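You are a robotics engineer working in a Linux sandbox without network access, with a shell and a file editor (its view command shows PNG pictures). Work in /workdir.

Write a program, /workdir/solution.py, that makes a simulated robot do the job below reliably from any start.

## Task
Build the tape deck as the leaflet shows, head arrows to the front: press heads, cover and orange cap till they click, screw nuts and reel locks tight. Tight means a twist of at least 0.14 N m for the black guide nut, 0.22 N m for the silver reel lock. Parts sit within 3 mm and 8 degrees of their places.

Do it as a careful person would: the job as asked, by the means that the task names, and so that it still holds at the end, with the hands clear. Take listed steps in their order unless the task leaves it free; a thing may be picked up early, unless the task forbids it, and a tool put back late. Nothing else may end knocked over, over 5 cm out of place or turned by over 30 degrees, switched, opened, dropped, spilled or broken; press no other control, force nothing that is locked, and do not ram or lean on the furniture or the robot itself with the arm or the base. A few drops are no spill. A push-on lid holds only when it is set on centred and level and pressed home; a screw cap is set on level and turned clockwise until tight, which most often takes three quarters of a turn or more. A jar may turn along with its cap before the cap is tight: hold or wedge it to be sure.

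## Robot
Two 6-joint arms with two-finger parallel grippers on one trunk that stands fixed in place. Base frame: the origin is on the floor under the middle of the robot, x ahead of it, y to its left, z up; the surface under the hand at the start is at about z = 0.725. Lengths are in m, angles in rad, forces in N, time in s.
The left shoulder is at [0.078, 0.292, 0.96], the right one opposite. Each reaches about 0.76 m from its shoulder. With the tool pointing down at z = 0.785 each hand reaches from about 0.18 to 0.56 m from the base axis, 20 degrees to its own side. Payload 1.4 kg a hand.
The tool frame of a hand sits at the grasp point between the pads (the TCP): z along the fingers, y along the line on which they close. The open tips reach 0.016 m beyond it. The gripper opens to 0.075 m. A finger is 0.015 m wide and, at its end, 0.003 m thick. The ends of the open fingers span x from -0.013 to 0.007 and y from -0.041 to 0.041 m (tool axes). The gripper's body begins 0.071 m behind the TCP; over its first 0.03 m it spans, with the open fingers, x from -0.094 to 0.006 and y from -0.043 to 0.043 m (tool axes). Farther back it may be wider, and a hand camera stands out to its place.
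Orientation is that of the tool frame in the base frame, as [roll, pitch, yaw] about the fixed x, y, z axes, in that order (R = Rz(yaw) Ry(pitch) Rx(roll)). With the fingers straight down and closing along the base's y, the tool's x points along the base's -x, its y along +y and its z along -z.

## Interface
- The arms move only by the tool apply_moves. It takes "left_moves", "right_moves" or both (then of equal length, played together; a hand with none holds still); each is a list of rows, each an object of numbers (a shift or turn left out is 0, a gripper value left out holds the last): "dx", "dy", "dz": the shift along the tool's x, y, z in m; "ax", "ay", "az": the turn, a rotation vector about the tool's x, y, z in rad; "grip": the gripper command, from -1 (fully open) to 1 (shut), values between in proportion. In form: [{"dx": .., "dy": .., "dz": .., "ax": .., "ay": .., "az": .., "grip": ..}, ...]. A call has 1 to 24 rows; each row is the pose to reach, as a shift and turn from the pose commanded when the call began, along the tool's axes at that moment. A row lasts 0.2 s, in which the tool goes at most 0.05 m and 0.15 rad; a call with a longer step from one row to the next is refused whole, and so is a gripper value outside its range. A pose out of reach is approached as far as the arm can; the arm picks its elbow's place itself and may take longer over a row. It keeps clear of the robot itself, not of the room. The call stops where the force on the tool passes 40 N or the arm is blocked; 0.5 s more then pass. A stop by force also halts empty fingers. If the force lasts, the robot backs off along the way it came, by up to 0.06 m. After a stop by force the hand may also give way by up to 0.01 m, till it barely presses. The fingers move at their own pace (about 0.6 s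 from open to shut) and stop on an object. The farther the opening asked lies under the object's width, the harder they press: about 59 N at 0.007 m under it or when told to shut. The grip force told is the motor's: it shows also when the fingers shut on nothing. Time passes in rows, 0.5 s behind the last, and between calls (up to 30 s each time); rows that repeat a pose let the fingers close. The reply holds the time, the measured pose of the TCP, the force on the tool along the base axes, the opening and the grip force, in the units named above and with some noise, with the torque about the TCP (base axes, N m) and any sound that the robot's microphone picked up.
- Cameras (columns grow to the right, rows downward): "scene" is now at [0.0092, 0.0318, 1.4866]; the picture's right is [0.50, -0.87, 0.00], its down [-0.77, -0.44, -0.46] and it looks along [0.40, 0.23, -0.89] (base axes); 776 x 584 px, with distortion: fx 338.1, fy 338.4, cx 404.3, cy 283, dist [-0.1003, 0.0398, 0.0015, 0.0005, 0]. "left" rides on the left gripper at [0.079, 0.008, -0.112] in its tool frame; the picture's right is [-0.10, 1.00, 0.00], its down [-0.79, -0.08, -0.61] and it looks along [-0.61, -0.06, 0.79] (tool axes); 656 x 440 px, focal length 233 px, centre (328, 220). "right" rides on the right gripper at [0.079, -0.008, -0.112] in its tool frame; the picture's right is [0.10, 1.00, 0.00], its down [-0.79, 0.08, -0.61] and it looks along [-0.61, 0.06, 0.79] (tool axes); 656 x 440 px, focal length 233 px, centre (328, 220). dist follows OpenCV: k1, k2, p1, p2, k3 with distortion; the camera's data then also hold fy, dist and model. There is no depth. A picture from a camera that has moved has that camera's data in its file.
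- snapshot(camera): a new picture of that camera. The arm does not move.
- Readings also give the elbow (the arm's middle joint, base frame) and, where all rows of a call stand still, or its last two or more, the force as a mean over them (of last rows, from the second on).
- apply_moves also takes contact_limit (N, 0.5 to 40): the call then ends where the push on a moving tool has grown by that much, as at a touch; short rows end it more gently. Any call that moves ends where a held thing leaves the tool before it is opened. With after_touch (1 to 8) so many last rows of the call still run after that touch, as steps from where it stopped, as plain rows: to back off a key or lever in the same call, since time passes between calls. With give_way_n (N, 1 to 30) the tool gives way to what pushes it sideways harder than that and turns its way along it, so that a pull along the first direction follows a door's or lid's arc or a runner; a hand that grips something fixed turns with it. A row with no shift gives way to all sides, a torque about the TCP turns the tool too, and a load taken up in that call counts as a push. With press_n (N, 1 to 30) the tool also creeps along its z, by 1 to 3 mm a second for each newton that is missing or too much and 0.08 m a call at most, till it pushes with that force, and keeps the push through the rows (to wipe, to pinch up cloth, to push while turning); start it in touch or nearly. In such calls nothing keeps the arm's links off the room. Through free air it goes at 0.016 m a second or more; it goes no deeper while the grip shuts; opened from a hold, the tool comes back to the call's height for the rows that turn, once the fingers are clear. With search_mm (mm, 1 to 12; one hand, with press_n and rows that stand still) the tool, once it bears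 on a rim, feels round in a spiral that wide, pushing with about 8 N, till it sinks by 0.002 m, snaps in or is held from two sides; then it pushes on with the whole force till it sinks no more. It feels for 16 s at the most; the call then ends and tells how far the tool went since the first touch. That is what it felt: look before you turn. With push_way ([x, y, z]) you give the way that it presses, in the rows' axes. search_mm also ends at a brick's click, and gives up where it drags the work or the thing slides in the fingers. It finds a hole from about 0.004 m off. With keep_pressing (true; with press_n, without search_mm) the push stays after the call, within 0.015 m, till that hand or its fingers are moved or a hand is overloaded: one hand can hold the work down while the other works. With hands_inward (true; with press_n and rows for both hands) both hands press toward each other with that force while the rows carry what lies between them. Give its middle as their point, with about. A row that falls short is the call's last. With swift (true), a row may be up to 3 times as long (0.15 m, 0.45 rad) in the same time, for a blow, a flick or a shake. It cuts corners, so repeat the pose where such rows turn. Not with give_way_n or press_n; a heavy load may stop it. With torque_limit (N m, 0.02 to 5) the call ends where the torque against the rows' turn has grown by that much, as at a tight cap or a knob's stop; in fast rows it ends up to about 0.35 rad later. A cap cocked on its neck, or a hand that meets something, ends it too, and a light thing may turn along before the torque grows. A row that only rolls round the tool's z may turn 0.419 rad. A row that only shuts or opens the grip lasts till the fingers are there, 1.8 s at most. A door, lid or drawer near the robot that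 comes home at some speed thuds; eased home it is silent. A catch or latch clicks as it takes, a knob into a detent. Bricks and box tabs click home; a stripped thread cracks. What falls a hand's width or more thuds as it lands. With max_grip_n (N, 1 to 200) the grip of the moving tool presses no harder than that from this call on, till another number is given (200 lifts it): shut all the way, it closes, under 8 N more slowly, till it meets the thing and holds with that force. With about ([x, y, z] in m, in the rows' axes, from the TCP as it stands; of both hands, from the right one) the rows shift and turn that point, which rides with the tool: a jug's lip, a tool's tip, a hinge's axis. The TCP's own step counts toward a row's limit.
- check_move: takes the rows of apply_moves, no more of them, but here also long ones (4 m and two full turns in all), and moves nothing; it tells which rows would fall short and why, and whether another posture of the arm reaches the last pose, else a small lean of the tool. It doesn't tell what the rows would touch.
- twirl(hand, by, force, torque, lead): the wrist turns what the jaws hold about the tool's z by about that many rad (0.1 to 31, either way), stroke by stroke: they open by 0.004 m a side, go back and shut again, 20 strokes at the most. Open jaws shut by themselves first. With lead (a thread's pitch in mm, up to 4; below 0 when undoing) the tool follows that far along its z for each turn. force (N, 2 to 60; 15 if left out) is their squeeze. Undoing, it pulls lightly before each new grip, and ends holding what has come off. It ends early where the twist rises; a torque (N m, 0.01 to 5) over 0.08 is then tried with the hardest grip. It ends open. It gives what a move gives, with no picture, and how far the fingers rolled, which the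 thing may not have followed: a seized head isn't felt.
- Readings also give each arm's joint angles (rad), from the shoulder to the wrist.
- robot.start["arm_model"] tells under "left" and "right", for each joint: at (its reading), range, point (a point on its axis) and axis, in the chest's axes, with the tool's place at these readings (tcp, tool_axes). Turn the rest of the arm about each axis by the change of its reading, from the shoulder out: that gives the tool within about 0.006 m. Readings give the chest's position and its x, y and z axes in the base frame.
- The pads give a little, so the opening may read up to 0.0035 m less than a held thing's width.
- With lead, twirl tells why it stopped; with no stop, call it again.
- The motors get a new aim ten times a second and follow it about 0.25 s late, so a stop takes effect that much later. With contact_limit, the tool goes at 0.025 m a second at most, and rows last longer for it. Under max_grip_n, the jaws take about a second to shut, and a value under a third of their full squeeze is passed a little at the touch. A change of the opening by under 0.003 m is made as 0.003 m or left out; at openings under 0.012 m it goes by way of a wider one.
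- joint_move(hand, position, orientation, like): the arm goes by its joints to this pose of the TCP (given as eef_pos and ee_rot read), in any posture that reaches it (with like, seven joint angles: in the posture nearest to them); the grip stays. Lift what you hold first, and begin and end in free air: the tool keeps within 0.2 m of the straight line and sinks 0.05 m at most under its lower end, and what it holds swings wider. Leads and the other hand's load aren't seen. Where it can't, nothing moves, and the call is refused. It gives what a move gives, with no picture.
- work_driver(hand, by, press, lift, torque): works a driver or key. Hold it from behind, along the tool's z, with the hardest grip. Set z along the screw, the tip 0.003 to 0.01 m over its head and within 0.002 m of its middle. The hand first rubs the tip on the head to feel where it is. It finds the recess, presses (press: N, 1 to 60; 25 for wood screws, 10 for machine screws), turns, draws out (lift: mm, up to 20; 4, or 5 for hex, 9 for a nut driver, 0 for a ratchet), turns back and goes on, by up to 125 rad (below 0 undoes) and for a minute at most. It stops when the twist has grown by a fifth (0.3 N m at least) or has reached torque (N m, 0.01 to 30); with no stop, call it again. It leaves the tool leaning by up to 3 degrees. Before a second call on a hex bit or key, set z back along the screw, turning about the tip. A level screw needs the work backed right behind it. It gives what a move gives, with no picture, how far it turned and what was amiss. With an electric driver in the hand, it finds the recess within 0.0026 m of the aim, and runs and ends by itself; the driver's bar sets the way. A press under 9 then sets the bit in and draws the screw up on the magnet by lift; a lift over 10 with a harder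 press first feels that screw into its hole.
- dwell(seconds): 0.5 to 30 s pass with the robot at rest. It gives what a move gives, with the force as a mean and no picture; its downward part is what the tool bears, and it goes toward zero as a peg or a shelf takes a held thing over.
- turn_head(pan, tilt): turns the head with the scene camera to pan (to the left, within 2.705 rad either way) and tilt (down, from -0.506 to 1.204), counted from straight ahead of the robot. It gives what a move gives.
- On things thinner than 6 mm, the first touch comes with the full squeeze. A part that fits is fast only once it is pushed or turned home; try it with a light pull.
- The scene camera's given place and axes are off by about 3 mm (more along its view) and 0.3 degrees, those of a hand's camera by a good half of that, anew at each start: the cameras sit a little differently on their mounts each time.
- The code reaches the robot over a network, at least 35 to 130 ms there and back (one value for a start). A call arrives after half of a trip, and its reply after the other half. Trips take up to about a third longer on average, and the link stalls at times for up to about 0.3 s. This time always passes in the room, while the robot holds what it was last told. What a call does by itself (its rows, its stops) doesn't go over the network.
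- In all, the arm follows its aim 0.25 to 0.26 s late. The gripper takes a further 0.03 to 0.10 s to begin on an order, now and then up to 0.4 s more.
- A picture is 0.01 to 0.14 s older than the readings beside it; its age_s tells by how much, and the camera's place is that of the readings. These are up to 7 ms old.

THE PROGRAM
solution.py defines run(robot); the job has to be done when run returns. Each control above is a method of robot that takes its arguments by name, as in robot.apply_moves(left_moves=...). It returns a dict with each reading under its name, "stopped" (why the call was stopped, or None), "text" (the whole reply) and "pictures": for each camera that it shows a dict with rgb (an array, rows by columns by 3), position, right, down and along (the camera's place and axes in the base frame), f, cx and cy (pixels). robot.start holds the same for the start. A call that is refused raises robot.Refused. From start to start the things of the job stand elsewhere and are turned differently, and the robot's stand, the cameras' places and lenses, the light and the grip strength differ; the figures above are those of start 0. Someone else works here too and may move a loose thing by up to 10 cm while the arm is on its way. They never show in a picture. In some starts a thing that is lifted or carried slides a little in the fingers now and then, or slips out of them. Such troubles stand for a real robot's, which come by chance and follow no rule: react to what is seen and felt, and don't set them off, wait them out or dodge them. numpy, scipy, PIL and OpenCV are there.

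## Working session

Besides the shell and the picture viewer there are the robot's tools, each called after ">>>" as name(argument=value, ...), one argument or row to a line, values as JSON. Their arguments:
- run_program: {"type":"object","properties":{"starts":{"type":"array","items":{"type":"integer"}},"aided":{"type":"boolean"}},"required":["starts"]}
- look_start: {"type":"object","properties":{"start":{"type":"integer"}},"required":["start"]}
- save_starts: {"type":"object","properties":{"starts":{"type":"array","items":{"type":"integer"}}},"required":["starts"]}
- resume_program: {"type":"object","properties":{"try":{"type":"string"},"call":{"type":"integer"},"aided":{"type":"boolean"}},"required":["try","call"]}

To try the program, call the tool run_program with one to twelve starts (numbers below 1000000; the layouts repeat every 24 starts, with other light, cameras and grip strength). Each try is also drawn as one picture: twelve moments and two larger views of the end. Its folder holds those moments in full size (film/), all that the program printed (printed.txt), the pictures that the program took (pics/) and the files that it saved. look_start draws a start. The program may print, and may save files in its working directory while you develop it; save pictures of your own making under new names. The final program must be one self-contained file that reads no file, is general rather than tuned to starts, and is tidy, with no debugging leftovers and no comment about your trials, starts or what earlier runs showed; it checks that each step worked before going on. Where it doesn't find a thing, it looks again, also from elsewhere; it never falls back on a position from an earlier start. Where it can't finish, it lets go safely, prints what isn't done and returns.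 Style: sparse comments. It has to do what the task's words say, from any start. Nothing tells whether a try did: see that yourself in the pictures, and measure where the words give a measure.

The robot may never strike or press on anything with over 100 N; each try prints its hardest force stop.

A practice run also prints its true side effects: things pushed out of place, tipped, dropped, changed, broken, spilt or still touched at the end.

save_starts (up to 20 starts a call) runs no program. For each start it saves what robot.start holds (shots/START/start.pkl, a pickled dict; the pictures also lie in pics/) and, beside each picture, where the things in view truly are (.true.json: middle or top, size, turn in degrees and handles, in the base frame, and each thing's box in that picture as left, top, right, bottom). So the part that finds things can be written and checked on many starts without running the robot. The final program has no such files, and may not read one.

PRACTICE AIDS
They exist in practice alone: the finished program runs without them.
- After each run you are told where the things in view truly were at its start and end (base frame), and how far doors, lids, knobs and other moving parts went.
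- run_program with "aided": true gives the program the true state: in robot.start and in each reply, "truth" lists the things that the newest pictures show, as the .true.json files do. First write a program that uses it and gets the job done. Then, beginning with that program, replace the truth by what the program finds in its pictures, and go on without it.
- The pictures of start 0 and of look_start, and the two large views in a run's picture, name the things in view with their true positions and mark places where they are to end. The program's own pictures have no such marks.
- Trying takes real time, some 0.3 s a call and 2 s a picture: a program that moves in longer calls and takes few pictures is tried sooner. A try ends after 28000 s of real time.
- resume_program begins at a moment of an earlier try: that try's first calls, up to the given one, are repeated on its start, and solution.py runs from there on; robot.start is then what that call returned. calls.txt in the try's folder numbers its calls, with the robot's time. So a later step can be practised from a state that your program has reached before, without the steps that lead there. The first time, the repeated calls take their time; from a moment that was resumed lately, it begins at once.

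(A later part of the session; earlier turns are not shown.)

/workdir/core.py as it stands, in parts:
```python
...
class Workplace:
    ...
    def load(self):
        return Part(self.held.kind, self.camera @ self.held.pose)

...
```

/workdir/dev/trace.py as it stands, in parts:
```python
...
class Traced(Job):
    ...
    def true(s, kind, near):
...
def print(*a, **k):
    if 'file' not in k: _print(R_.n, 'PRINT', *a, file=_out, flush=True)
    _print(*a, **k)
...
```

```bash
cd /workdir && cat src/30_vision.py; cat dev/rec.py dev/trace.py dev/e5.py dev/full.py dev/o.sh dev/show.py dev/lg.py dev/plans.py
```

```text
# ---------------------------------------------------------------- vision

def lens_pose(picture):
    axes = np.column_stack([picture[k] for k in ("right", "down", "along")])
    return frame(np.array(picture["position"]) * 1e3, Rotation.from_matrix(axes).as_rotvec())


class View:
    """A picture without distortion, and the camera's pose."""

    def __init__(self, picture, pose=None, gain=1.):
        self.f = picture["f"]
        self.centre = np.array([picture["cx"], picture["cy"]]) - .5
        self.rgb = np.float32(picture["rgb"])
        if np.any(picture.get("dist", 0)):
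            lens = np.array([[self.f, 0, self.centre[0]], [0, self.f, self.centre[1]], [0, 0, 1]])
            real = lens.copy()
            real[1, 1] = picture.get("fy", self.f)
            self.rgb = cv2.undistort(self.rgb, real, np.array(picture["dist"]), None, lens)
        self.pose = lens_pose(picture) if pose is None else pose
        self.gain = gain

    def moved(self, pose):
        view = copy.copy(self)
        view.pose = pose
        return view

    @cached_property
    def light(self):
        return np.log(cv2.GaussianBlur(np.float32(self.rgb * self.gain), (0, 0), .6) + 12)

    @cached_property
    def paints(self):
        """For each paint, how well each pixel agrees with it."""
        u, v = -np.diff(self.light, axis=2).transpose(2, 0, 1)
        odds = np.array([-((u - a) ** 2 + (v - b) ** 2) / (2 * .06 ** 2) for a, b in HUES.values()])
        odds = np.exp(odds - odds.max(0))
        paints = dict(zip(HUES, odds / odds.sum(0)))
        level = self.light.mean(2)
        glare = np.clip((self.rgb[..., 1] - 225) / 15, 0, 1)
        neutral = paints["grey"] + paints["slate"]
        steel = np.maximum(paints["grey"] + np.clip(level - 4, .7, 1) * paints["slate"], glare)
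        paints.update(black=neutral * np.clip((5.05 - level) / .65, 0, 1), grey=steel * (1 - .3 * glare),
                      steel=steel * np.clip((level - 3.5) / .9, 0, 1), brass=np.maximum(paints["brass"], .7 * glare),
                      slate=paints["slate"] + .3 * paints["grey"], red=paints["red"] + paints["pink"],
                      plain=np.exp(-(self.slopes ** 2).sum((2, 3)) / .07 ** 2))
        return paints

    @cached_property
    def slopes(self):
        light = cv2.GaussianBlur(self.light, (0, 0), .9)
        return np.stack(np.gradient(light, axis=(1, 0)), 2)

    def project(self, T, points):
        """Pixels and camera coordinates of points given in the frame T."""
        A = inv(self.pose) @ T
        local = np.asarray(points, float) @ A[..., :3, :3].swapaxes(-1, -2) + (A[:, None, :3, 3] if A.ndim > 2 else A[:3, 3])
        return local[..., :2] / np.maximum(local[..., 2:], 5) * self.f + self.centre, local

    def sample(self, pixels, image=None, how=cv2.INTER_CUBIC):
        pixels = np.float32(pixels)
        return cv2.remap(self.rgb if image is None else image, pixels[..., 0], pixels[..., 1], how,
                         borderMode=cv2.BORDER_REPLICATE)

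    def shows(self, T, points, blockers):
        pixels, local = self.project(T, points)
        inside = (local[:, 2] > 20) & (pixels > 4).all(1) & (pixels < np.array(self.rgb.shape[1::-1]) - 5).all(1)
        inside[inside] = ~blockers.hides(self.pose[:3, 3], put(T, points[inside]), 1.5)
        return inside

    def visible_edges(self, shape, T, blockers):
        eye = put(inv(T), self.pose[:3, 3])
        edges = shape.seen_from(eye)
        edges = edges[self.shows(T, edges[:, :3], blockers)]
        return edges[~shape.solids.hides(eye, edges[:, :3], -.35)]

    def pick(self, image, poses, points):
        column, row = np.rint(self.project(poses, points)[0]).astype(int).T
        return image[row.T.clip(0, image.shape[0] - 1), column.T.clip(0, image.shape[1] - 1)]

    def normals(self, edges, T):
        at, along, out = (self.project(T, edges[:, :3] + .1 * way)[0] for way in (0, edges[:, 3:6], edges[:, 6:9]))
        along = (along - at) / (norm(along - at)[:, None] + 1e-12)
        normal = along[:, ::-1] * (1, -1)
        return at, along, normal * np.sign(((out - at) * normal).sum(1))[:, None]

    def rate(self, shape, poses, blockers):
        """How well the paints, and how well the edges, of the shape show at each of some nearby poses."""
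        T = poses[len(poses) // 2]
        eye = put(inv(T), self.pose[:3, 3])
        paint, count = np.ones(len(poses)), 0
        for name, face in shape.faces.items():
            way = T[2, :3] if name in METALS else eye / norm(eye)
            face = face[face[:, 3:] @ way > .45, :3]
            if len(face):
                face = face[self.shows(T, face, blockers)]
                count += 1
                paint *= self.pick(self.paints[name], poses, face).mean(1) + .02 if len(face) > 2 else .1
        edges = self.visible_edges(shape, T, blockers)
        if len(edges) < 12:
            return paint * 0, paint * 0
        _, along, normal = self.normals(edges, T)
        slopes = self.pick(self.slopes, poses, edges[:, :3])
        across, stray = (np.einsum("pnic,ni->pnc", slopes, way) for way in (normal, along))
        tint = edges[:, 9:12]
        response = np.where(tint.any(1), -(across * tint).sum(2), norm(across) / 1.7) - norm(stray) / 1.7
        weight = edges[:, 12] ** -2
        return paint ** (1 / max(count, 1)), np.tanh(np.maximum(response, 0) / .045) @ weight / weight.sum()

    def score(self, shape, poses, blockers):
        paint, edges = self.rate(shape, poses, blockers)
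        return paint ** .7 * edges ** 1.3

    def match_edges(self, edges, T, reach):
        """For each edge point: the pixel where the picture has that edge, its normal, and a weight."""
        at, along, normal = self.normals(edges, T)
        steps = np.arange(-reach - 2, reach + 2.1, .5)
        across = at[:, None] + steps[:, None] * normal[:, None]
        profile = sum(self.sample(across + k * along[:, None]) for k in (-.8, 0, .8)) / 3
        slope = 2 * gaussian_filter1d(profile, 1.4, axis=1, order=1)
        tint = edges[:, None, 9:12]
        response = np.where(tint.any(2), -(slope * tint).sum(2), norm(slope) / 1.7)
        best = (response * np.exp(-.5 * (steps / reach) ** 2))[:, 3:-3].argmax(1) + 3
        before, peak, after = (response[np.arange(len(best)), best + k] for k in (-1, 0, 1))
        fine = np.clip(.5 * (before - after) / np.minimum(before - 2 * peak + after, -1e-6), -1, 1)
        found = (peak > 1.5) & (np.abs(steps[best]) < reach)
        spread = edges[:, 12] * np.hypot(1, 6 / np.maximum(peak, 1))
        return edges[:, :3], at + normal * (steps[best] + fine / 2)[:, None], normal, found / spread ** 2

    def match_words(self, words, T):
        matches = []
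        for x, y, a, b in words:
            patch = np.stack(np.meshgrid(np.arange(x - a, x + a + .1, .5), np.arange(y - b, y + b + .1, .5), PAINT), -1)
            patch = patch[:, :, 0]
            light = self.sample(self.project(T, patch)[0]) @ BRIGHT
            ink = np.maximum(light - 1.15 * np.percentile(light, 30, axis=0).mean(), 0)
            if ink.max() > 15:
                pixel = self.project(T, (patch * ink[..., None]).sum((0, 1)) / ink.sum())[0]
                matches.append(([(x, y, PAINT)] * 2, [pixel] * 2, np.eye(2), [6., 6.]))
        return matches

    def fit(self, shape, prior, doubt, blockers, reaches=(6, 4, 3, 2), start=None):
        """Pulls the shape's pose onto the picture's edges; doubt is the prior pose's covariance."""
        T = prior if start is None else start
        firmness = np.linalg.inv(doubt)
        for k, reach in enumerate(reaches):
            if k % 2 == 0:
                edges = self.visible_edges(shape, T, blockers)
                words = [(x, y, a, b) for x, y, a, b in shape.words if self.shows(
                    T, corners((x - a, x, x + a), (y - b, y + b), [PAINT]), blockers + shape.solids.at(lift(T, -3))).all()]
            if len(edges) < 8:
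                return Fit(prior, doubt, 0, 0)
            matches = [self.match_edges(edges, T, reach)] + self.match_words(words, T)
            points, pixels, normals, trust = (np.concatenate(column) for column in zip(*matches))
            for _ in range(3):
                at, local = self.project(T, points)
                depth = np.maximum(local[:, 2], 5)
                pull = np.c_[normals, -(normals * local[:, :2]).sum(1) / depth] * (self.f / depth)[:, None]
                pull = pull @ self.pose[:3, :3].T
                jacobian = np.c_[pull, np.cross(points @ T[:3, :3].T, pull)]
                miss = ((at - pixels) * normals).sum(1)
                weighted = jacobian.T * (trust / (1 + (4 * miss / reach) ** 2))
                information = weighted @ jacobian + firmness
                T = nudge(T, -np.linalg.solve(information, weighted @ miss + firmness @ twist(prior, T)))
        hits = int(((trust > 0) & (np.abs(miss) < .8)).sum())
        return Fit(T, np.linalg.inv(information), hits, hits / len(miss))


class Fit:
    def __init__(self, pose, doubt, hits, share):
        self.pose, self.doubt, self.hits, self.share = pose, doubt, hits, share


def spread(shift, turn, heading=0.):
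    """Covariance of a pose, from its deviations (mm and degrees) along the heading, across it and upwards."""
    axes = np.kron(np.eye(2), spin(heading)[:3, :3])
    return axes @ np.diag(np.r_[np.broadcast_to(shift, 3), np.broadcast_to(turn, 3) * DEG] ** 2) @ axes.T


# ---- dev recording
import pickle as _pk, time as _time
np.set_printoptions(suppress=True, precision=2, linewidth=220)
_out = open('out.txt', 'w')
LOG = []
class Rec:
    def __init__(s, robot):
        s.r = robot; s.start = robot.start; s.Refused = robot.Refused; s.n = 0; s.truth = {}; s.calls = []; s.last = None; s.pic = None; s.clock = 0
        s.note(robot.start)
    def note(s, r):
        if 'truth' in r and r['truth']: s.things = r['truth']
    def __getattr__(s, k):
        f = getattr(s.r, k)
        def g(**kw):
            r = f(**kw); s.n += 1; s.note(r); s.clock = r.get('clock', s.clock)
            s.calls.append((s.n, k, kw, {a: b for a, b in r.items() if a not in ('pictures', 'truth')}))
            if k == 'snapshot':
                p = r['pictures'][kw['camera']]; s.pic = dict({a: b for a, b in p.items() if a != 'rgb'}, n=s.n, cam=kw['camera'])
            else:
                ex = {a: b for a, b in r.items() if a not in s.start and 'joints allow' not in a and 'mean force' not in a and a != 'truth'}
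                if ex or r.get('stopped'): P('   !!', k, r.get('stopped'), ex)
            return r
        return g
R_ = None
def P(*a): print(R_.n if R_ else 0, *[round(float(x), 2) if isinstance(x, (float, np.floating)) else x for x in a], file=_out, flush=True)
def dump():
    _pk.dump(dict(log=LOG, calls=R_.calls, start={k: v for k, v in R_.start.items() if k != 'pictures'}), open('log.pkl', 'wb'))
_TAB={0: [0.2747, 0.1912, 1.0336, 0.3183, -0.1003, 0.9754], 1: [0.3115, 0.238, 0.9749, 0.2668, -0.061, 1.0151], 2: [0.2397, 0.487, 1.0292, 0.2569, -0.0906, 1.024], 3: [0.236, 0.4948, 0.9752, 0.2627, -0.0839, 1.0265], 4: [0.3073, 0.2484, 1.0272, 0.2702, -0.033, 0.9759], 5: [0.3197, 0.2322, 1.0042, 0.3138, -0.1122, 0.9754], 6: [0.2962, 0.2603, 1.0335, 0.2703, -0.0302, 1.0028], 7: [0.2296, 0.4999, 0.975, 0.2662, -0.0585, 0.9761], 8: [0.2381, 0.4885, 1.0052, 0.2661, -0.0619, 0.9752], 9: [0.2066, 0.5149, 0.9746, 0.3001, -0.3992, 0.9749], 10: [0.3252, 0.2249, 1.0121, 0.3187, -0.1002, 0.9755], 11: [0.1999, 0.5248, 1.0183, 0.2724, -0.0236, 0.9766], 12: [0.3162, 0.2362, 0.975, 0.2638, -0.0693, 0.9753], 13: [0.2288, 0.5001, 0.9747, 0.2703, -0.0343, 0.9758], 14: [0.2307, 0.4967, 0.9754, 0.2625, -0.0767, 0.9754], 15: [0.232, 0.498, 0.9751, 0.2701, -0.045, 0.9962], 16: [0.2414, 0.4852, 1.0075, 0.2565, -0.0952, 1.0226], 17: [0.232, 0.4999, 0.9756, 0.3191, -0.0966, 0.9757], 18: [0.1992, 0.5179, 1.0181, 0.2716, -0.0208, 0.9757], 19: [0.2391, 0.4929, 0.9743, 0.2573, -0.0828, 1.014], 20: [0.2283, 0.496, 1.0054, 0.3192, -0.0985, 0.9756], 21: [0.2302, 0.4931, 1.0216, 0.3148, -0.1086, 0.9756], 22: [0.2077, 0.5133, 1.0268, 0.2715, -0.0252, 1.0003], 23: [0.2525, 0.4739, 0.9756, 0.3194, -0.0987, 0.9767]}
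def layout(robot): return min(_TAB,key=lambda k:norm(np.array(_TAB[k])-np.r_[robot.start['left_eef_pos'],robot.start['right_eef_pos']]))

import traceback as _tb
class Traced(Job):
    tag = 'start'; step = None
    def true(s, kind, near):
        things = getattr(s.robot, 'things', None)
        if not things: return None
        for t in things:
            if 'deck' in t['name']: s.TD = spin(t['yaw'] * DEG, (t['centre'][0] * 1e3, t['centre'][1] * 1e3, t['centre'][2] * 1e3 + 3))
        if not hasattr(s, 'TD'): return None
        C = s.deck @ inv(s.TD); c = [(put(C, np.array(t['centre']) * 1e3), t) for t in things if t['name'] == kind.name]
        if not c: return None
        p, t = min(c, key=lambda x: norm(x[0] - near))
        return p, t['yaw'] * DEG + yaw_of(C), t['tilt']
    def err(s, part):
        t = s.true(part.kind, part.centre)
        if t is None: return f"tilt {tilt_of(part.pose) / DEG:.0f}"
        return f"t-e {(t[0] - part.centre).round(1)}" + (f" yaw {wrap(t[1] - yaw_of(part.pose)) / DEG:.0f}" if part.kind.turns else '') + f" tilt {t[2]}/{tilt_of(part.pose) / DEG:.0f}"
    def align(s):
        before = s.arm.pose; s.aligned = Job.align(s)
        LOG.append(dict(tag=s.tag, pic=s.robot.pic, truth=getattr(s.robot, 'things', None), q=s.arm.q, tool=s.arm.pose, cam=s.camera, deck=s.deck, board=s.board, opening=s.arm.opening,
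                        aligned=s.aligned, aim=s.arm.aim, gain=s.arm.gain, done=[LEAFLET.index(x) for x in s.done], step=s.step, held=s.held and (s.held.kind.name, s.held.pose)))
        P('   look', s.tag, '' if s.aligned else 'NOT ALIGNED', twist(before, s.arm.pose)[:3])
        return s.aligned
    def orient(s): P('ORIENT'); Job.orient(s)
    def survey(s, kinds, near=None):
        s.tag = 'survey'; Job.survey(s, kinds, near)
        P('SURVEY', [k.name for k in s.missing(kinds)], '; '.join(f"{p.kind.name.split()[-2][:5]} {p.kind.name.split()[-1]} {p.score:.2f} {p.centre.round()} t{tilt_of(p.pose) / DEG:.0f}" for p in s.loose()))
    def inspect(s, part):
        s.tag = 'above'; r = Job.inspect(s, part)
        P(' inspect', r and f"{r.score:.2f} moved {(r.centre - part.centre).round(1)} {s.err(r)}", [(p.kind.name, round(float(p.score), 2)) for p in s.sightings if p.overlaps(part) and p is not r] or ''); return r
    def feel(s, h):
        C = Job.feel(s, h); p = s.arm.pose[:3, 3]; P(' feel', h, 'corr', (p - put(inv(C), p)).round(1), 'tips', fingertips(s.arm.pose, s.arm.opening)[:, 2].min() - h, 'Fz', s.arm.force[2], 'mount', s.arm.calibration.x[15:18].round(1)); return C
    def find_between_fingers(s, part, guess):
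        r = Job.find_between_fingers(s, part, guess)
        P('  between', 'blind' if r is part else round(float(r.score), 2), s.err(r), 'miss', twist(s.arm.pose, frame(r.centre) @ s.grip)[:3].round(1)); return r
    def approach(s, step):
        r = part, take, place, direct = Job.approach(s, step); c = s.arm.calibration; s.grip = frame(-part.centre) @ take.pose
        P(' plan', direct, part.centre.round(), 'pitch', round(pitch_of(take.pose) / DEG), 'take', round(take.cost), round(take.opening), (c.reading(take.pose) / DEG).round(), 'place', round(place.cost), round(place.opening), (c.reading(place.pose) / DEG).round()); return r
    def pick(s, part, take):
        s.tag = 'pick'; Job.pick(s, part, take); P(' picked', s.arm.opening, 'tips', fingertips(s.arm.pose, s.arm.opening)[:, 2].min() - s.load.low)
    def watch_load(s, *a):
        old = s.load; Job.watch_load(s, *a); LOG[-1]['held'] = (s.held.kind.name, s.held.pose); LOG[-1]['taken'] = s.taken
        P('  load', s.held.score, 'ch', (s.load.centre - old.centre).round(1), s.err(s.load), *(('off', s.offset(LEAFLET[s.step]).round(1)) if s.tag == 'hover' else ()))
    def line_up(s, step, turn, aside, *a):
        s.tag = 'hover'; n = s.robot.n; Job.line_up(s, step, turn, aside, *a); s.aside = aside; s.passes = (s.robot.n - n) // 2
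    def set_on(s, *a): s.tag = 'hover'; return Job.set_on(s, *a)
    def release(s, *a): s.tag = 'after'; return Job.release(s, *a)
    def set_down(s, place): P(' SETDOWN'); Job.set_down(s, place)
    def peck(s, step):
        e = s.err(s.load); d = Job.peck(s, step); P(' PECK', s.passes, s.aside[:2].round(1), 'depth', d, 'off', s.offset(step)[:2].round(1), 'F', s.arm.force, e); return d
    def click_home(s, step):
        n = len(s.robot.calls); r = Job.click_home(s, step); P(' CLICK', r, [c[3]['left_contact_force'][2] for c in s.robot.calls[n:]], repr(s.arm.heard), s.offset(step).round(1)); return r
    def start_thread(s, step):
        h = heading_of(s.arm.pose); n = len(s.robot.calls); r = Job.start_thread(s, step); P(' THREAD', r, 'turned', round(wrap(h - heading_of(s.arm.pose)) / DEG), s.offset(step).round(1), [(c[3]['left_eef_pos'][2], c[3]['left_contact_force'][2]) for c in s.robot.calls[n:]]); return r
    def lower(s, step):
        r = Job.lower(s, step); P(' lowered', r, s.offset(step).round(1), s.arm.force); return r
    def regrip(s, foot, *a):
        m, f = s.arm.torque[2], s.arm.force; h = heading_of(s.arm.pose); Job.regrip(s, foot, *a)
        P('  stroke M', m, 'F', f, 'from', round(h / DEG), 'to', round(heading_of(s.arm.pose) / DEG), 'pads', (put(s.arm.pose, (0, 0, 10)) - foot).round(1), s.arm.opening)
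    def tighten(s, step, foot):
        n = len(s.robot.calls); h = heading_of(s.arm.pose); r = Job.tighten(s, step, foot)
        P(' TIGHTEN', r, wrap(h - heading_of(s.arm.pose)) / DEG, [c[3]['left_ft_torque'][2] for c in s.robot.calls[n:]], s.robot.calls[-1][3]['left_gripper_force']); return r
    def sitting(s, step):
        s.tag = 'after'; p = Job.sitting(s, step); t = s.true(step.kind, p.centre); m = twist(s.seat(step), p.pose)
        P(' SITS', p.score, m[:3].round(1), round(m[5] / DEG), 'truth', t and ((t[0] - put(s.seat(step), step.kind.middle)).round(1), round(wrap(t[1] - yaw_of(s.deck)) / DEG), t[2])); return p
    def carry_out(s, step):
        s.step = LEAFLET.index(step); P('==', s.step, step.kind.name, 'clock', s.robot.clock, 'cpu', round(_time.process_time())); Job.carry_out(s, step); dump()
    def resume(s, step): P('RESUME'); return Job.resume(s, step)
_print = print
def print(*a, **k):
    if 'file' not in k: _print(R_.n, 'PRINT', *a, file=_out, flush=True)
    _print(*a, **k)
_run = run
def traced(robot, job):
    global R_, Job
    R_ = robot = Rec(robot); base = Job; P('layout', layout(robot))
    made = job(robot)
    try:
        for stage in (made.build, made.withdraw):
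            try: stage()
            except (Setback, robot.Refused) as trouble: print(f"Stopped: {trouble}")
        print('todo', len(made.todo))
    except Exception: P(_tb.format_exc()); print(_tb.format_exc()[-500:])
    P('END', robot.clock, _time.process_time()); dump()

class J(Traced):
    def build(s):
        first = {7: [0, 1, 2, 3], 12: [5, 6, 4, 0], 0: [8, 10, 12], 1: [14, 16], 3: [4, 5, 6], 2: [7, 9, 8, 10], 6: [7, 9, 8, 10], 11: [0, 1, 2, 3], 22: [7, 9, 11]}[layout(s.robot)]
        s.orient(); s.feel_deck(); s.survey(KINDS)
        for i in first:
            s.todo.remove(LEAFLET[i]); s.todo.insert(0, LEAFLET[i]); s.carry_out(s.todo[0]); s.tick_off()
        s.todo = []
def run(robot): traced(robot, J)

def run(robot): traced(robot, Traced)
#!/bin/bash
# o.sh run_start [from-regex] [width] [drop-regex]: condensed log
sed -n "/${2:-==}/,\$p" /workdir/runs/$1/out.txt | grep -v "look \|${4:-zzzz}" | sed 's/  */ /g; s/\[ /[/g; s/ \]/]/g; s/array(//g; s/\. / /g; s/\.\]/]/g' | cut -c1-${3:-150}
# show.py run n1 n2 ... : crops round the fingers, with the model's held part drawn in
import sys;sys.path.insert(0,'/workdir/dev')
from lg import *
from core import *
K={k.name:k for k in KINDS}
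def draw(e,parts=(),box=(248,180,408,300),z=3,gamma=.8):
    p=picture(e);v=View(p,e['cam']);im=np.uint8(255*(p['rgb']/255)**gamma)[::-1,::-1,::-1][box[1]:box[3],box[0]:box[2]];im=cv2.resize(im,None,fx=z,fy=z,interpolation=cv2.INTER_CUBIC)
    parts=list(parts)+([(K[e['held'][0]],e['cam']@e['held'][1])] if e.get('held') else [])
    for k,T in parts:
        ed=v.visible_edges(k.shape,T,gripper(e['opening']).at(e['tool']))
        for u in v.project(T,ed[:,:3])[0]: cv2.circle(im,tuple(np.int32(((np.array([655,439])-u-box[:2]+.5)*z-.5).round())),1,(255,0,255),-1)
    cv2.putText(im,f"{e['pic']['n']} {e['tag']}",(4,14),0,.5,(0,255,255),1);return im
if __name__=='__main__':
    ims=[];box=(248,180,408,300);z=3
    for a in sys.argv[1:]:
        if a=='wide': box=(128,110,528,410);z=1.2
        elif a=='full': box=(0,0,656,440);z=.75
        elif a=='near': box=(248,180,408,300);z=3
        elif '_' in a: L=load(a)
        else: ims.append(draw(min(L['log'],key=lambda e:abs(e['pic']['n']-int(a))),box=box,z=z))
    mont(ims,'/workdir/v/a.png',3)
import pickle,cv2,numpy as np,sys,glob,os
sys.path.insert(0,'/workdir')
from mont import mont
np.set_printoptions(suppress=True,precision=2,linewidth=200)
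def rundir(r): return sorted(glob.glob(f'/workdir/runs/{r}*'),key=len)[0]
def load(r):
    d=rundir(r);L=pickle.load(open(d+'/log.pkl','rb'))
    F=sorted((f for f in os.listdir(d+'/pics') if f.endswith('png') and not f.startswith('000')),key=lambda f:int(f.split('_')[0]))
    sn=[c[0] for c in L['calls'] if c[1]=='snapshot']
    if len(F)!=len(sn): print('pics',len(F),len(sn))
    M=dict(zip(sn,F))
    for e in L['log']: e['file']=d+'/pics/'+M.get(e['pic']['n'],'')
    return L
def picture(e):
    p=dict(e['pic']);p['rgb']=cv2.imread(e['file'])[...,::-1].copy();return p
def crop(e,box=(248,190,408,310),z=3,txt=True):
    im=picture(e)['rgb'][::-1,::-1,::-1][box[1]:box[3],box[0]:box[2]];im=cv2.resize(im,None,fx=z,fy=z,interpolation=cv2.INTER_CUBIC)
    if txt: cv2.putText(im,f"{e['pic']['n']} {e['tag']}",(4,14),0,.5,(0,255,255),1)
    return im
# plans for every step of a layout, from the truth
import sys;sys.path.insert(0,'/workdir/dev')
from old import *
import json,time,types
def world(n):
    st=pickle.load(open(f'/workdir/shots/{n}/start.pkl','rb'));T=[]
    for c in('scene','left','right'):
        for t in json.load(open(f'/workdir/shots/{n}/pics/000_{c}.true.json'))['things']:
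            if not any(t['centre']==u['centre'] for u in T): T.append(t)
    J=Job(types.SimpleNamespace(start=st));J.arm=J.arms[0];D=tpose([t for t in T if 'deck' in t['name']][0]);D[2,3]=787;J.arm.calibration.deck=D
    y=320 if D[1,3]>300 else 270;x=570 if n==23 else 520;J.board=frame((x,y,737));J.view=View(st['pictures']['left']);K={k.name:k for k in KINDS}
    for t in T:
        if t['name'] in K:
            k=K[t['name']];R=spin(t['yaw']*DEG)@frame(turn=(TIP[0]*t['tilt']*DEG,TIP[1]*t['tilt']*DEG,0));J.sightings.append(Part(k,frame(np.array(t['centre'])*1e3)@R@frame(-k.middle)))
    for k,p in((COVER,(x-9,y-268,737)),(CAP,(x-68,y+240,737))):
        if not any(s.kind is k for s in J.sightings): J.sightings.append(Part(k,spin(-np.pi/2,p)))
    J.arm.q=J.arm.linkage.angles(frame((440,300,880))@tool_turn(0,0))
    return J
TIP=(1,0)
if __name__=='__main__':
  for n in map(int,sys.argv[1:]):
    J=world(n);t0=time.time();print('layout',n,len(list(J.planner().lookouts(J.board[:3,3]))),round(time.time()-t0,1))
    for step in LEAFLET:
        parts=[p for p in J.loose() if p.kind is step.kind];t0=time.time()
        if parts:
            part=min(parts,key=lambda p:norm(p.centre-J.seat(step)[:3,3]));pl=J.planner(part);take,place=pl.direct(step) if part.upright else (None,None);d=take is not None
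            if not d: take,place=pl.by_table()
            c=J.arm.calibration;pit=lambda T:round(np.arcsin(T[:3,2]@spin(heading_of(T))[:3,0])/DEG)
            s=f"{d} p{pit(take.pose)}/{pit(place.pose)} {take.cost:.0f} {take.opening:.0f} {(c.reading(take.pose)/DEG).round()} | {place.cost:.0f} {place.opening:.0f} {(c.reading(place.pose)/DEG).round()}" if take else 'NONE'
            if take and pl.part_unseen(take.pose)>15: V=pl.vantage(take.pose);s+=f' VANT h{heading_of(V)/DEG:.0f} p{pit(V)} {pl.part_unseen(lift(V,-ABOVE))} risk {pl.risk(take.pose,take.opening):.0f}'
            J.sightings.remove(part)
        else: s='-'
        if step.fixing=='screw':
            pl=J.planner();s+=' runs '+str([len(pl.free_headings(J.seat(step)[:3,3],4,p,step.kind.size[0]+22)) for p in PITCHES[PITCHES>=0]])
        print('  ',step.kind.name[-12:],s,round(time.time()-t0,1));J.done.append(J.todo.pop(0))
```

```bash
cd /workdir && cat dev/probe.py; ls runs; ls runs/014_start11; nproc; free -g
```

```text
def run(robot):
    import pickle
    np.set_printoptions(suppress=True, precision=1, linewidth=200)
    L = pickle.load(open('/workdir/runs/014_start1/log.pkl', 'rb')) if False else None
    def show(r, tag):
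        s = robot.snapshot(camera='left'); t = min((t for t in s['truth'] if 'lock' in t['name']), key=lambda t: norm(np.array(t['centre']) - (.555, .187, .83)))
        print(tag, r['left_eef_pos'], r['left_ee_rot'], r['left_contact_force'], t['centre'], t['yaw'], t['tilt'], r.get('heard') or '')
    show(robot.start, 'start')
    for rows in ROWS:
        Ts = [frame(np.array([r['dx'], r['dy'], r['dz']]), (r['ax'], r['ay'], r['az'])) for r in rows]; A = np.eye(4)
        for k in range(0, len(Ts), 3):
            part = [dict(zip(('dx', 'dy', 'dz', 'ax', 'ay', 'az'), twist(np.eye(4), inv(A) @ T).tolist())) for T in Ts[k:k + 3]]; A = Ts[k:k + 3][-1]
            r = robot.apply_moves(left_moves=part); show(r, k)
    r = robot.apply_moves(left_moves=[dict(grip=-.5), dict(dz=-.03), dict(dz=-.05)]); print(r['left_eef_pos'], r['left_ee_rot'], r['clock'], r['left_joint angles'])
    p, o = r['left_eef_pos'], r['left_ee_rot']
    for k in range(2):
        r = robot.joint_move(hand='left', position=p, orientation=o, like=r['left_joint angles']); print(r['text'][:420] if k == 0 else '', r['left_eef_pos'], r['left_ee_rot'], r['clock'])
002_start1
004_start0
005_start7
006_start0
006_start12
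006_start7
007_start7
008_start7
009_start7
010_start0
010_start1
010_start10
010_start12
010_start13
010_start19
010_start9
011_start0
011_start1
011_start12
011_start13
011_start2
011_start3
011_start7
011_start9
012_start2
013_start0
013_start1
013_start2
013_start3
014_start0
014_start1
014_start11
014_start2
014_start22
014_start3
014_start6
014_start7
015_start1
calls.txt
film
film.png
log.pkl
out.txt
pics
printed.txt
solution.py
2
               total        used        free      shared  buff/cache   available
Mem:               3           0           3           0           0           3
Swap:              0           0           0
```

```bash
cd /workdir && dev/o.sh 014_start3 == 170 "between\|  load" | head -90
```

```text
26 == 4 capstan sleeve clock 69.2 cpu 22
28 inspect None [('silver reel lock', 0.38), ('capstan sleeve', 0.33), ('capstan sleeve', 0.38)]
28 PRINT capstan sleeve: there is no way to take hold of it
28 RESUME
31 SITS 0.07 [0.2 -0.1 21.6] 0 truth ([202.8, -119.3, -58.2]), -174, 0)
33 inspect None 
35 inspect None [('head cover', 0.31), ('silver reel lock', 0.34)]
37 inspect None 
37 PRINT capstan sleeve: there is no way to take hold of it
37 RESUME
40 SITS 0.07 [0.1 0 4.7] 0 truth ([202.5, -119.4, -59.1]), -174, 0)
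43 inspect None 
46 inspect None 
48 inspect None [('head cover', 0.36), ('silver reel lock', 0.37)]
48 PRINT capstan sleeve: there is no way to take hold of it
48 RESUME
51 SITS 0.08 [0.1 -0 4.9] 0 truth ([202.5, -119.4, -59]), -174, 0)
54 inspect None 
56 inspect None 
56 PRINT capstan sleeve: there is no way to take hold of it
56 RESUME
59 SITS 0.09 [0.1 0 4.9] 0 truth ([202.5, -119.4, -59]), -174, 0)
59 PRINT capstan sleeve: there is no way to take hold of it
59 RESUME
62 SITS 0.07 [0.1 0 4.8] 0 truth ([202.5, -119.4, -59]), -174, 0)
64 inspect None 
66 inspect 0.66 moved [6.8 -0.4 0.1] t-e [1.5 2.3 -2.5] tilt 0/0 
66 plan False [653 93 748] pitch 35 take 106 30 [-19 76 -53 -56 -0 7] place 31 30 [35 25 58 -114 12 25]
70 picked 11.5 tips 14.07
70 SETDOWN
74 inspect 0.72 moved [4.6 6 0.2] t-e [-2.8 -5.7 3.5] tilt 0/0 
76 inspect 0.93 moved [-1.9 -4.7 -0.1] t-e [-0.8 -1 3.4] tilt 0/0 
76 plan True [308 505 736] pitch 0 take 16 30 [39 41 17 -56 -3 -5] place 31 30 [-11 47 -15 -31 -2 0]
78 feel 725.0 corr [1 -0.2 -4.4] tips 0.84 Fz 7.8 mount [0.1 0.8 -1.3]
82 picked 11.5 tips 7.88
93 PECK 4 [0 0] depth 8.83 off [0.7 -1.1] F [1 0.9 0.9] t-e [-1.2 0.1 0.7] tilt 1/0
94 lowered True [0.6 -1 -0.9] [1.4 -0.6 2.8]
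96 SITS 0.7 [-0.2 -0.5 1.3] 0 truth ([0., -1., -0]), -142, 0)
96 == 5 rubber pinch roller clock 273.9 cpu 80
99 inspect 0.92 moved [-1.5 -1.4 0] t-e [1.4 1.2 0] tilt 0/0 [('guide roller', 0.33), ('brass spacer', 0.87)]
99 plan True [452 7 744] pitch 0 take 31 46 [-41 64 -32 -30 -2 -75] place 36 46 [-12 41 -4 -36 -2 16]
101 feel 737.0 corr [0.4 -0.1 0.9] tips -0.11 Fz 3.2 mount [0.1 0.8 -1.1]
105 picked 26.6 tips 2.39
113 PECK 2 [0 0] depth 9.12 off [-0 0] F [0.8 1.5 0.8] t-e [-0.3 0.2 1] tilt 1/0
114 lowered True [0.7 -0.3 -0.7] [1.4 0.2 2.3]
116 SITS 0.69 [0.1 -0.4 0] 0 truth ([0., -1., -0]), 120, 0)
116 == 6 orange roller cap clock 309.1 cpu 81
118 inspect 0.72 moved [-0.8 -4.2 -0.2] tilt 0 
118 plan True [453 512 742] pitch 0 take 23 37 [29 65 -35 -29 -3 5] place 35 37 [-13 40 -6 -33 -3 2]
120 feel 737.0 corr [0.2 -0.5 -1.4] tips 0.35 Fz 3.5 mount [0.1 1 -1.5]
124 picked 18.5 tips 0.26
133 PECK 3 [0 0] depth 4.2 off [1 -0.7] F [1.5 0.2 0] tilt 0
138 CLICK False [13.5, 19.8, 25.7, 31.9, 0.3] '' [1.8 1.5 -1.1]
143 PECK 2 [0 0] depth 3.19 off [-0.6 -0.7] F [2 -0.7 2.2] tilt 0
145 !! apply_moves stopped in row 2 (left hand): the force on the tool passed its limit at 40 N (the readings are from after the stop); the commanded pose is now the meas
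145 PRINT orange roller cap: stopped in row 2 (left hand): the force on the tool passed its limit at 40 N (the readings are from after the stop); the commanded pose is no
145 RESUME
146 !! apply_moves None {'stops so far': '1, the hardest at 40 N'}
147 !! apply_moves None {'stops so far': '1, the hardest at 40 N'}
148 !! apply_moves None {'stops so far': '1, the hardest at 40 N'}
149 SITS 0.4 [-0 0.1 0.6] 0 truth None
150 !! apply_moves None {'stops so far': '1, the hardest at 40 N'}
151 inspect None [('orange roller cap', 0.53)]
152 !! apply_moves None {'stops so far': '1, the hardest at 40 N'}
153 inspect 0.54 moved [-2.4 0.4 2.7] tilt 33 [('orange roller cap', 0.45)]
153 plan False [419 209 829] pitch 5 take 19 37 [-11 33 4 -40 -1 25] place 25 37 [-41 50 11 -35 5 -13]
154 !! apply_moves None {'stops so far': '1, the hardest at 40 N'}
156 !! apply_moves None {'stops so far': '1, the hardest at 40 N'}
158 !! apply_moves None {'stops so far': '1, the hardest at 40 N'}
159 picked 17.4 tips 1.11
159 SETDOWN
160 !! apply_moves None {'stops so far': '1, the hardest at 40 N'}
161 !! apply_moves None {'stops so far': '1, the hardest at 40 N'}
162 !! apply_moves None {'stops so far': '1, the hardest at 40 N'}
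163 inspect 0.79 moved [5.7 1.6 -0.2] tilt 0 
164 !! apply_moves None {'stops so far': '1, the hardest at 40 N'}
165 inspect 0.61 moved [1.1 -0.1 0] tilt 0 
165 plan True [275 152 730] pitch 0 take 20 37 [-34 31 37 -65 -3 -7] place 35 37 [-13 40 -5 -33 -3 2]
166 !! apply_moves None {'stops so far': '1, the hardest at 40 N'}
167 feel 725.0 corr [-0.2 -0 0.3] tips -0.13 Fz 6.5 mount [0.1 0.9 -1.6]
168 !! apply_moves None {'stops so far': '1, the hardest at 40 N'}
170 !! apply_moves None {'stops so far': '1, the hardest at 40 N'}
171 picked 17.4 tips 4.02
172 !! apply_moves None {'stops so far': '1, the hardest at 40 N'}
174 !! apply_moves None {'stops so far': '1, the hardest at 40 N'}
176 !! apply_moves None {'stops so far': '1, the hardest at 40 N'}
176 PECK 1 [0 0] depth 5.77 off [0.1 -0.3] F [4.5 -0.1 0.7] tilt 0
177 !! apply_moves None {'heard': 'snap', 'stops so far': '1, the hardest at 40 N'}
178 !! apply_moves None {'stops so far': '1, the hardest at 40 N'}
178 CLICK True [12.8, -1.5] 'snap' [0.1 0.7 -0.5]
```

```bash
cd /workdir && dev/o.sh 014_start2 SURVEY 900 "  load" | head -60; python - <<'E'
import json,glob
for n in range(24):
    T=[]
    for c in('scene','left','right'):
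        for t in json.load(open(f'/workdir/shots/{n}/pics/000_{c}.true.json'))['things']:
            if not any(t['centre']==u['centre'] for u in T): T.append(t)
    print(n,[(t['name'][-12:],[round(x*1e3) for x in t['centre']],t['yaw'],t['tilt']) for t in T if t['tilt']>0 or 'deck' in t['name']])
E
```

```text
25 SURVEY [] erase head 0.97 [512 537 748] t0; reel lock 0.94 [458 589 744] t0; silve reel 0.84 [608 537 749] t0; playb head 0.96 [512 484 748] t0; recor head 0.95 [513 586 748] t0; gold reel 0.82 [605 -5 750] t0; head cover 0.81 [509 -6 751] t0; guide roller 0.94 [345 -118 733] t0; pinch roller 0.91 [450 -1 744] t0; reel lock 0.85 [452 -61 744] t0; rolle cap 0.88 [455 509 742] t0; guide nut 0.68 [400 591 744] t0; brass spacer 0.78 [411 708 730] t0; brass spacer 0.77 [311 53 730] t0; capst sleeve 0.76 [451 51 748] t0; guide roller 0.57 [645 -190 740] t38; guide nut 0.50 [393 -57 744] t0
25 == 7 brass spacer clock 66.1 cpu 21
28 inspect 0.92 moved [4.3 -2.3 0.1] t-e [-3.8 -3.5 -1.3] tilt 0/0 
28 plan True [415 706 730] pitch 15 take 22 32 [49 71 -45 -41 1 -4] place 33 32 [14 31 15 -60 2 1]
30 feel 725.0 corr [-1.1 -1.2 -2.9] tips 0.17 Fz 1.2 mount [0.6 0.5 -0.2]
30 between 0.83 t-e [-0.9 -2.3 -0.8] tilt 0/1 miss [-5.2 -1.2 6.1]
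32 between 0.89 t-e [-0.9 -1.1 -0.7] tilt 0/1 miss [-2.1 -2.1 -5.3]
34 between 0.86 t-e [-1.2 -1.2 -0.8] tilt 0/1 miss [-1 -0.5 -1.6]
36 between 0.92 t-e [-1.4 -1.8 -0.8] tilt 0/1 miss [-0.8 0.2 -3.3]
37 PRINT brass spacer: the fingers have missed it
37 RESUME
40 SITS 0.01 [0.1 0.1 13.2] 0 truth ([-27.9, 304.9, -62.9]), -161, 0)
42 inspect 0.89 moved [-1.7 -1.4 -0.1] t-e [-1.3 -3.1 -0.8] tilt 0/0 
42 plan True [413 704 730] pitch 15 take 22 32 [49 70 -43 -42 1 -4] place 33 32 [14 31 14 -60 2 1]
44 feel 725.0 corr [-0.4 -0.4 -0.9] tips 0.08 Fz 3.6 mount [0.7 0.5 -0.4]
44 between 0.83 t-e [-0.3 -2.5 -0.8] tilt 0/0 miss [0.8 -0.6 6.2]
46 between 0.85 t-e [-0.1 -1.4 -0.7] tilt 0/0 miss [1.2 -0.4 1.3]
48 picked 13.6 tips 4.18
55 PECK 2 [0 0] depth 9.15 off [0.8 0.2] F [-0.1 -0.1 0.6] t-e [-0.4 -0.4 -0.4] tilt 0/1
56 lowered True [0.2 -0.8 0.1] [0 0.9 3.5]
58 SITS 0.57 [-0 -0.2 -0.2] 0 truth ([1., -0., -0]), 170, 0)
58 == 9 guide roller clock 134.3 cpu 24
61 inspect 0.96 moved [1.1 1.4 0.5] t-e [3.6 2.6 2.8] tilt 0/0 
61 plan True [346 -117 734] pitch 0 take 28 44 [-61 67 -36 -32 2 -90] place 34 44 [14 44 -8 -35 2 0]
63 feel 725.0 corr [-2.6 0.5 -3.5] tips 0.33 Fz 3.3 mount [0.9 0.4 -0.7]
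63 between 0.53 t-e [5.4 1.9 4] tilt 0/1 miss [2.4 2.1 0.9]
65 between 0.6 t-e [4.2 1 4.3] tilt 0/1 miss [3.6 1.1 -1.4]
67 between 0.44 t-e [4.8 1.3 4.1] tilt 0/1 miss [1.6 -0.7 0.1]
69 picked 24.8 tips 1.16
81 PECK 4 [0 0] depth 9.24 off [0.6 -0.5] F [0 0.9 1.8] t-e [-0.5 -0.3 0.3] tilt 1/1
82 lowered True [0.6 -0.3 -0.3] [1.2 1.7 2.2]
84 SITS 0.73 [0.1 -0.3 0.6] 0 truth ([-0., -1., 0]), -18, 0)
84 == 8 brass spacer clock 179.4 cpu 25
86 inspect 0.86 moved [-0.7 2 0.1] t-e [3 1.2 3.9] tilt 0/0 
86 plan True [310 54 730] pitch 0 take 16 32 [-45 44 10 -54 2 -1] place 36 32 [-24 49 -16 -32 1 -7]
88 feel 725.0 corr [0.1 -0.8 -2] tips 0.29 Fz 6.7 mount [0.6 0.4 -1.3]
88 between 0.78 t-e [2.7 2 2.6] tilt 0/0 miss [0.7 -0.7 5.8]
90 between 0.69 t-e [3.3 0.9 2.6] tilt 0/0 miss [0.3 0 0.9]
92 picked 13.6 tips 4.5
103 PECK 4 [0 0] depth 9.36 off [0.3 -0.3] F [-0.2 0 1.9] t-e [-0.4 0.3 0.3] tilt 1/1
104 lowered True [0.4 -1 -1.1] [0.9 -0.5 3.6]
106 SITS 0.54 [-0.1 0.1 -0.6] 0 truth ([-0., -1., 0]), -144, 0)
106 == 10 guide roller clock 214.4 cpu 27
106 PRINT guide roller: there is no way to take hold of it
106 RESUME
109 SITS 0.09 [-0 0 10.1] 0 truth ([1.6, 259 , -1.4]), -18, 0)
109 PRINT guide roller: there is no way to take hold of it
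109 RESUME
112 SITS 0.08 [0.1 0 9.7] 0 truth ([1.6, 259 , -1.3]), -18, 0)
112 PRINT guide roller: there is no way to take hold of it
112 RESUME
115 SITS 0.1 [0.1 0.1 9.8] 0 truth ([1.6, 259 , -1.3]), -18, 0)
115 PRINT guide roller: there is no way to take hold of it
115 RESUME
118 SITS 0.1 [0.1 0.1 9.6] 0 truth ([1.6, 259 , -1.2]), -18, 0)
118 PRINT guide roller: there is no way to take hold of it
118 RESUME
121 SITS 0.08 [0.1 0.1 9.7] 0 truth ([1.6, 259 , -1.2]), -18, 0)
121 PRINT guide roller: there is no way to take hold of it
121 PRINT Stopped: the guide roller has failed 6 times
0 [('re tape deck', [510, 270, 784], -90.0, 0)]
1 [('re tape deck', [510, 270, 784], -90.0, 0)]
2 [('re tape deck', [510, 270, 784], -90.0, 0), ('guide roller', [348, 506, 738], 94.0, 90)]
3 [('re tape deck', [510, 270, 784], -90.0, 0)]
4 [('re tape deck', [510, 320, 784], -90.0, 0)]
5 [('re tape deck', [510, 270, 784], -90.0, 0), ('guide roller', [351, 525, 738], -89.0, 90)]
6 [('re tape deck', [510, 320, 784], -90.0, 0), ('guide roller', [360, 46, 740], -92.0, 45)]
7 [('re tape deck', [510, 270, 784], -90.0, 0)]
8 [('re tape deck', [510, 270, 784], -90.0, 0)]
9 [('re tape deck', [510, 320, 784], -90.0, 0)]
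10 [('re tape deck', [510, 270, 784], -90.0, 0)]
11 [('re tape deck', [491, 364, 782], 0.0, 1)]
12 [('re tape deck', [510, 270, 784], -90.0, 0)]
13 [('re tape deck', [510, 270, 784], -90.0, 0)]
14 [('re tape deck', [510, 270, 784], -90.0, 0)]
15 [('re tape deck', [510, 270, 784], -90.0, 0), ('guide roller', [347, 21, 738], -88.0, 90)]
16 [('re tape deck', [510, 270, 784], -90.0, 0)]
17 [('re tape deck', [510, 270, 784], -90.0, 0)]
18 [('re tape deck', [510, 370, 784], -90.0, 0)]
19 [('re tape deck', [510, 270, 784], -90.0, 0)]
20 [('re tape deck', [510, 270, 784], -90.0, 0)]
21 [('re tape deck', [510, 270, 784], -90.0, 0)]
22 [('re tape deck', [508, 336, 784], -7.0, 0)]
23 [('re tape deck', [558, 231, 784], 176.0, 0)]
```

```bash
cd /workdir && dev/o.sh 014_start3 "== 6" 150 "stops so far" | head -28; python dev/show.py 014_start3 122 125 132 140 142 149
```

```text
116 == 6 orange roller cap clock 309.1 cpu 81
118 inspect 0.72 moved [-0.8 -4.2 -0.2] tilt 0 
118 plan True [453 512 742] pitch 0 take 23 37 [29 65 -35 -29 -3 5] place 35 37 [-13 40 -6 -33 -3 2]
120 feel 737.0 corr [0.2 -0.5 -1.4] tips 0.35 Fz 3.5 mount [0.1 1 -1.5]
120 between 0.63 tilt 0 miss [-1.3 -0 3.1]
122 between 0.69 tilt 0 miss [-1 0.5 -0.5]
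124 load 0.32 ch [0.1 -0.2 0] tilt 0
124 picked 18.5 tips 0.26
126 load 0.3 ch [-0.1 0 -0.2] tilt 0 off [2 0.1 36.6]
128 load 0.35 ch [-0.1 -0.1 0.1] tilt 1 off [-1.4 0.7 10.9]
130 load 0.28 ch [0.4 0.1 -4.2] tilt 0 off [1.3 -0.3 10.4]
132 load 0.27 ch [-0.3 -0.1 4.2] tilt 0 off [0 -0.1 17.8]
133 PECK 3 [0 0] depth 4.2 off [1 -0.7] F [1.5 0.2 0] tilt 0
138 CLICK False [13.5, 19.8, 25.7, 31.9, 0.3] '' [1.8 1.5 -1.1]
140 load 0.26 ch [-0.4 -0 -0.2] tilt 0 off [0.9 -0 14.1]
142 load 0.25 ch [-0 0 -0] tilt 0 off [-0.3 0.2 14.7]
143 PECK 2 [0 0] depth 3.19 off [-0.6 -0.7] F [2 -0.7 2.2] tilt 0
145 PRINT orange roller cap: stopped in row 2 (left hand): the force on the tool passed its limit at 40 N (the readings are from after the stop); the 
145 RESUME
149 SITS 0.4 [-0 0.1 0.6] 0 truth None
151 inspect None [('orange roller cap', 0.53)]
153 inspect 0.54 moved [-2.4 0.4 2.7] tilt 33 [('orange roller cap', 0.45)]
153 plan False [419 209 829] pitch 5 take 19 37 [-11 33 4 -40 -1 25] place 25 37 [-41 50 11 -35 5 -13]
155 between 0.75 tilt 33 miss [0.1 -1.3 -3.6]
157 between 0.8 tilt 33 miss [-0 -1 -0.7]
159 load 0.64 ch [0.1 -0 0] tilt 33
159 picked 17.4 tips 1.11
159 SETDOWN
```

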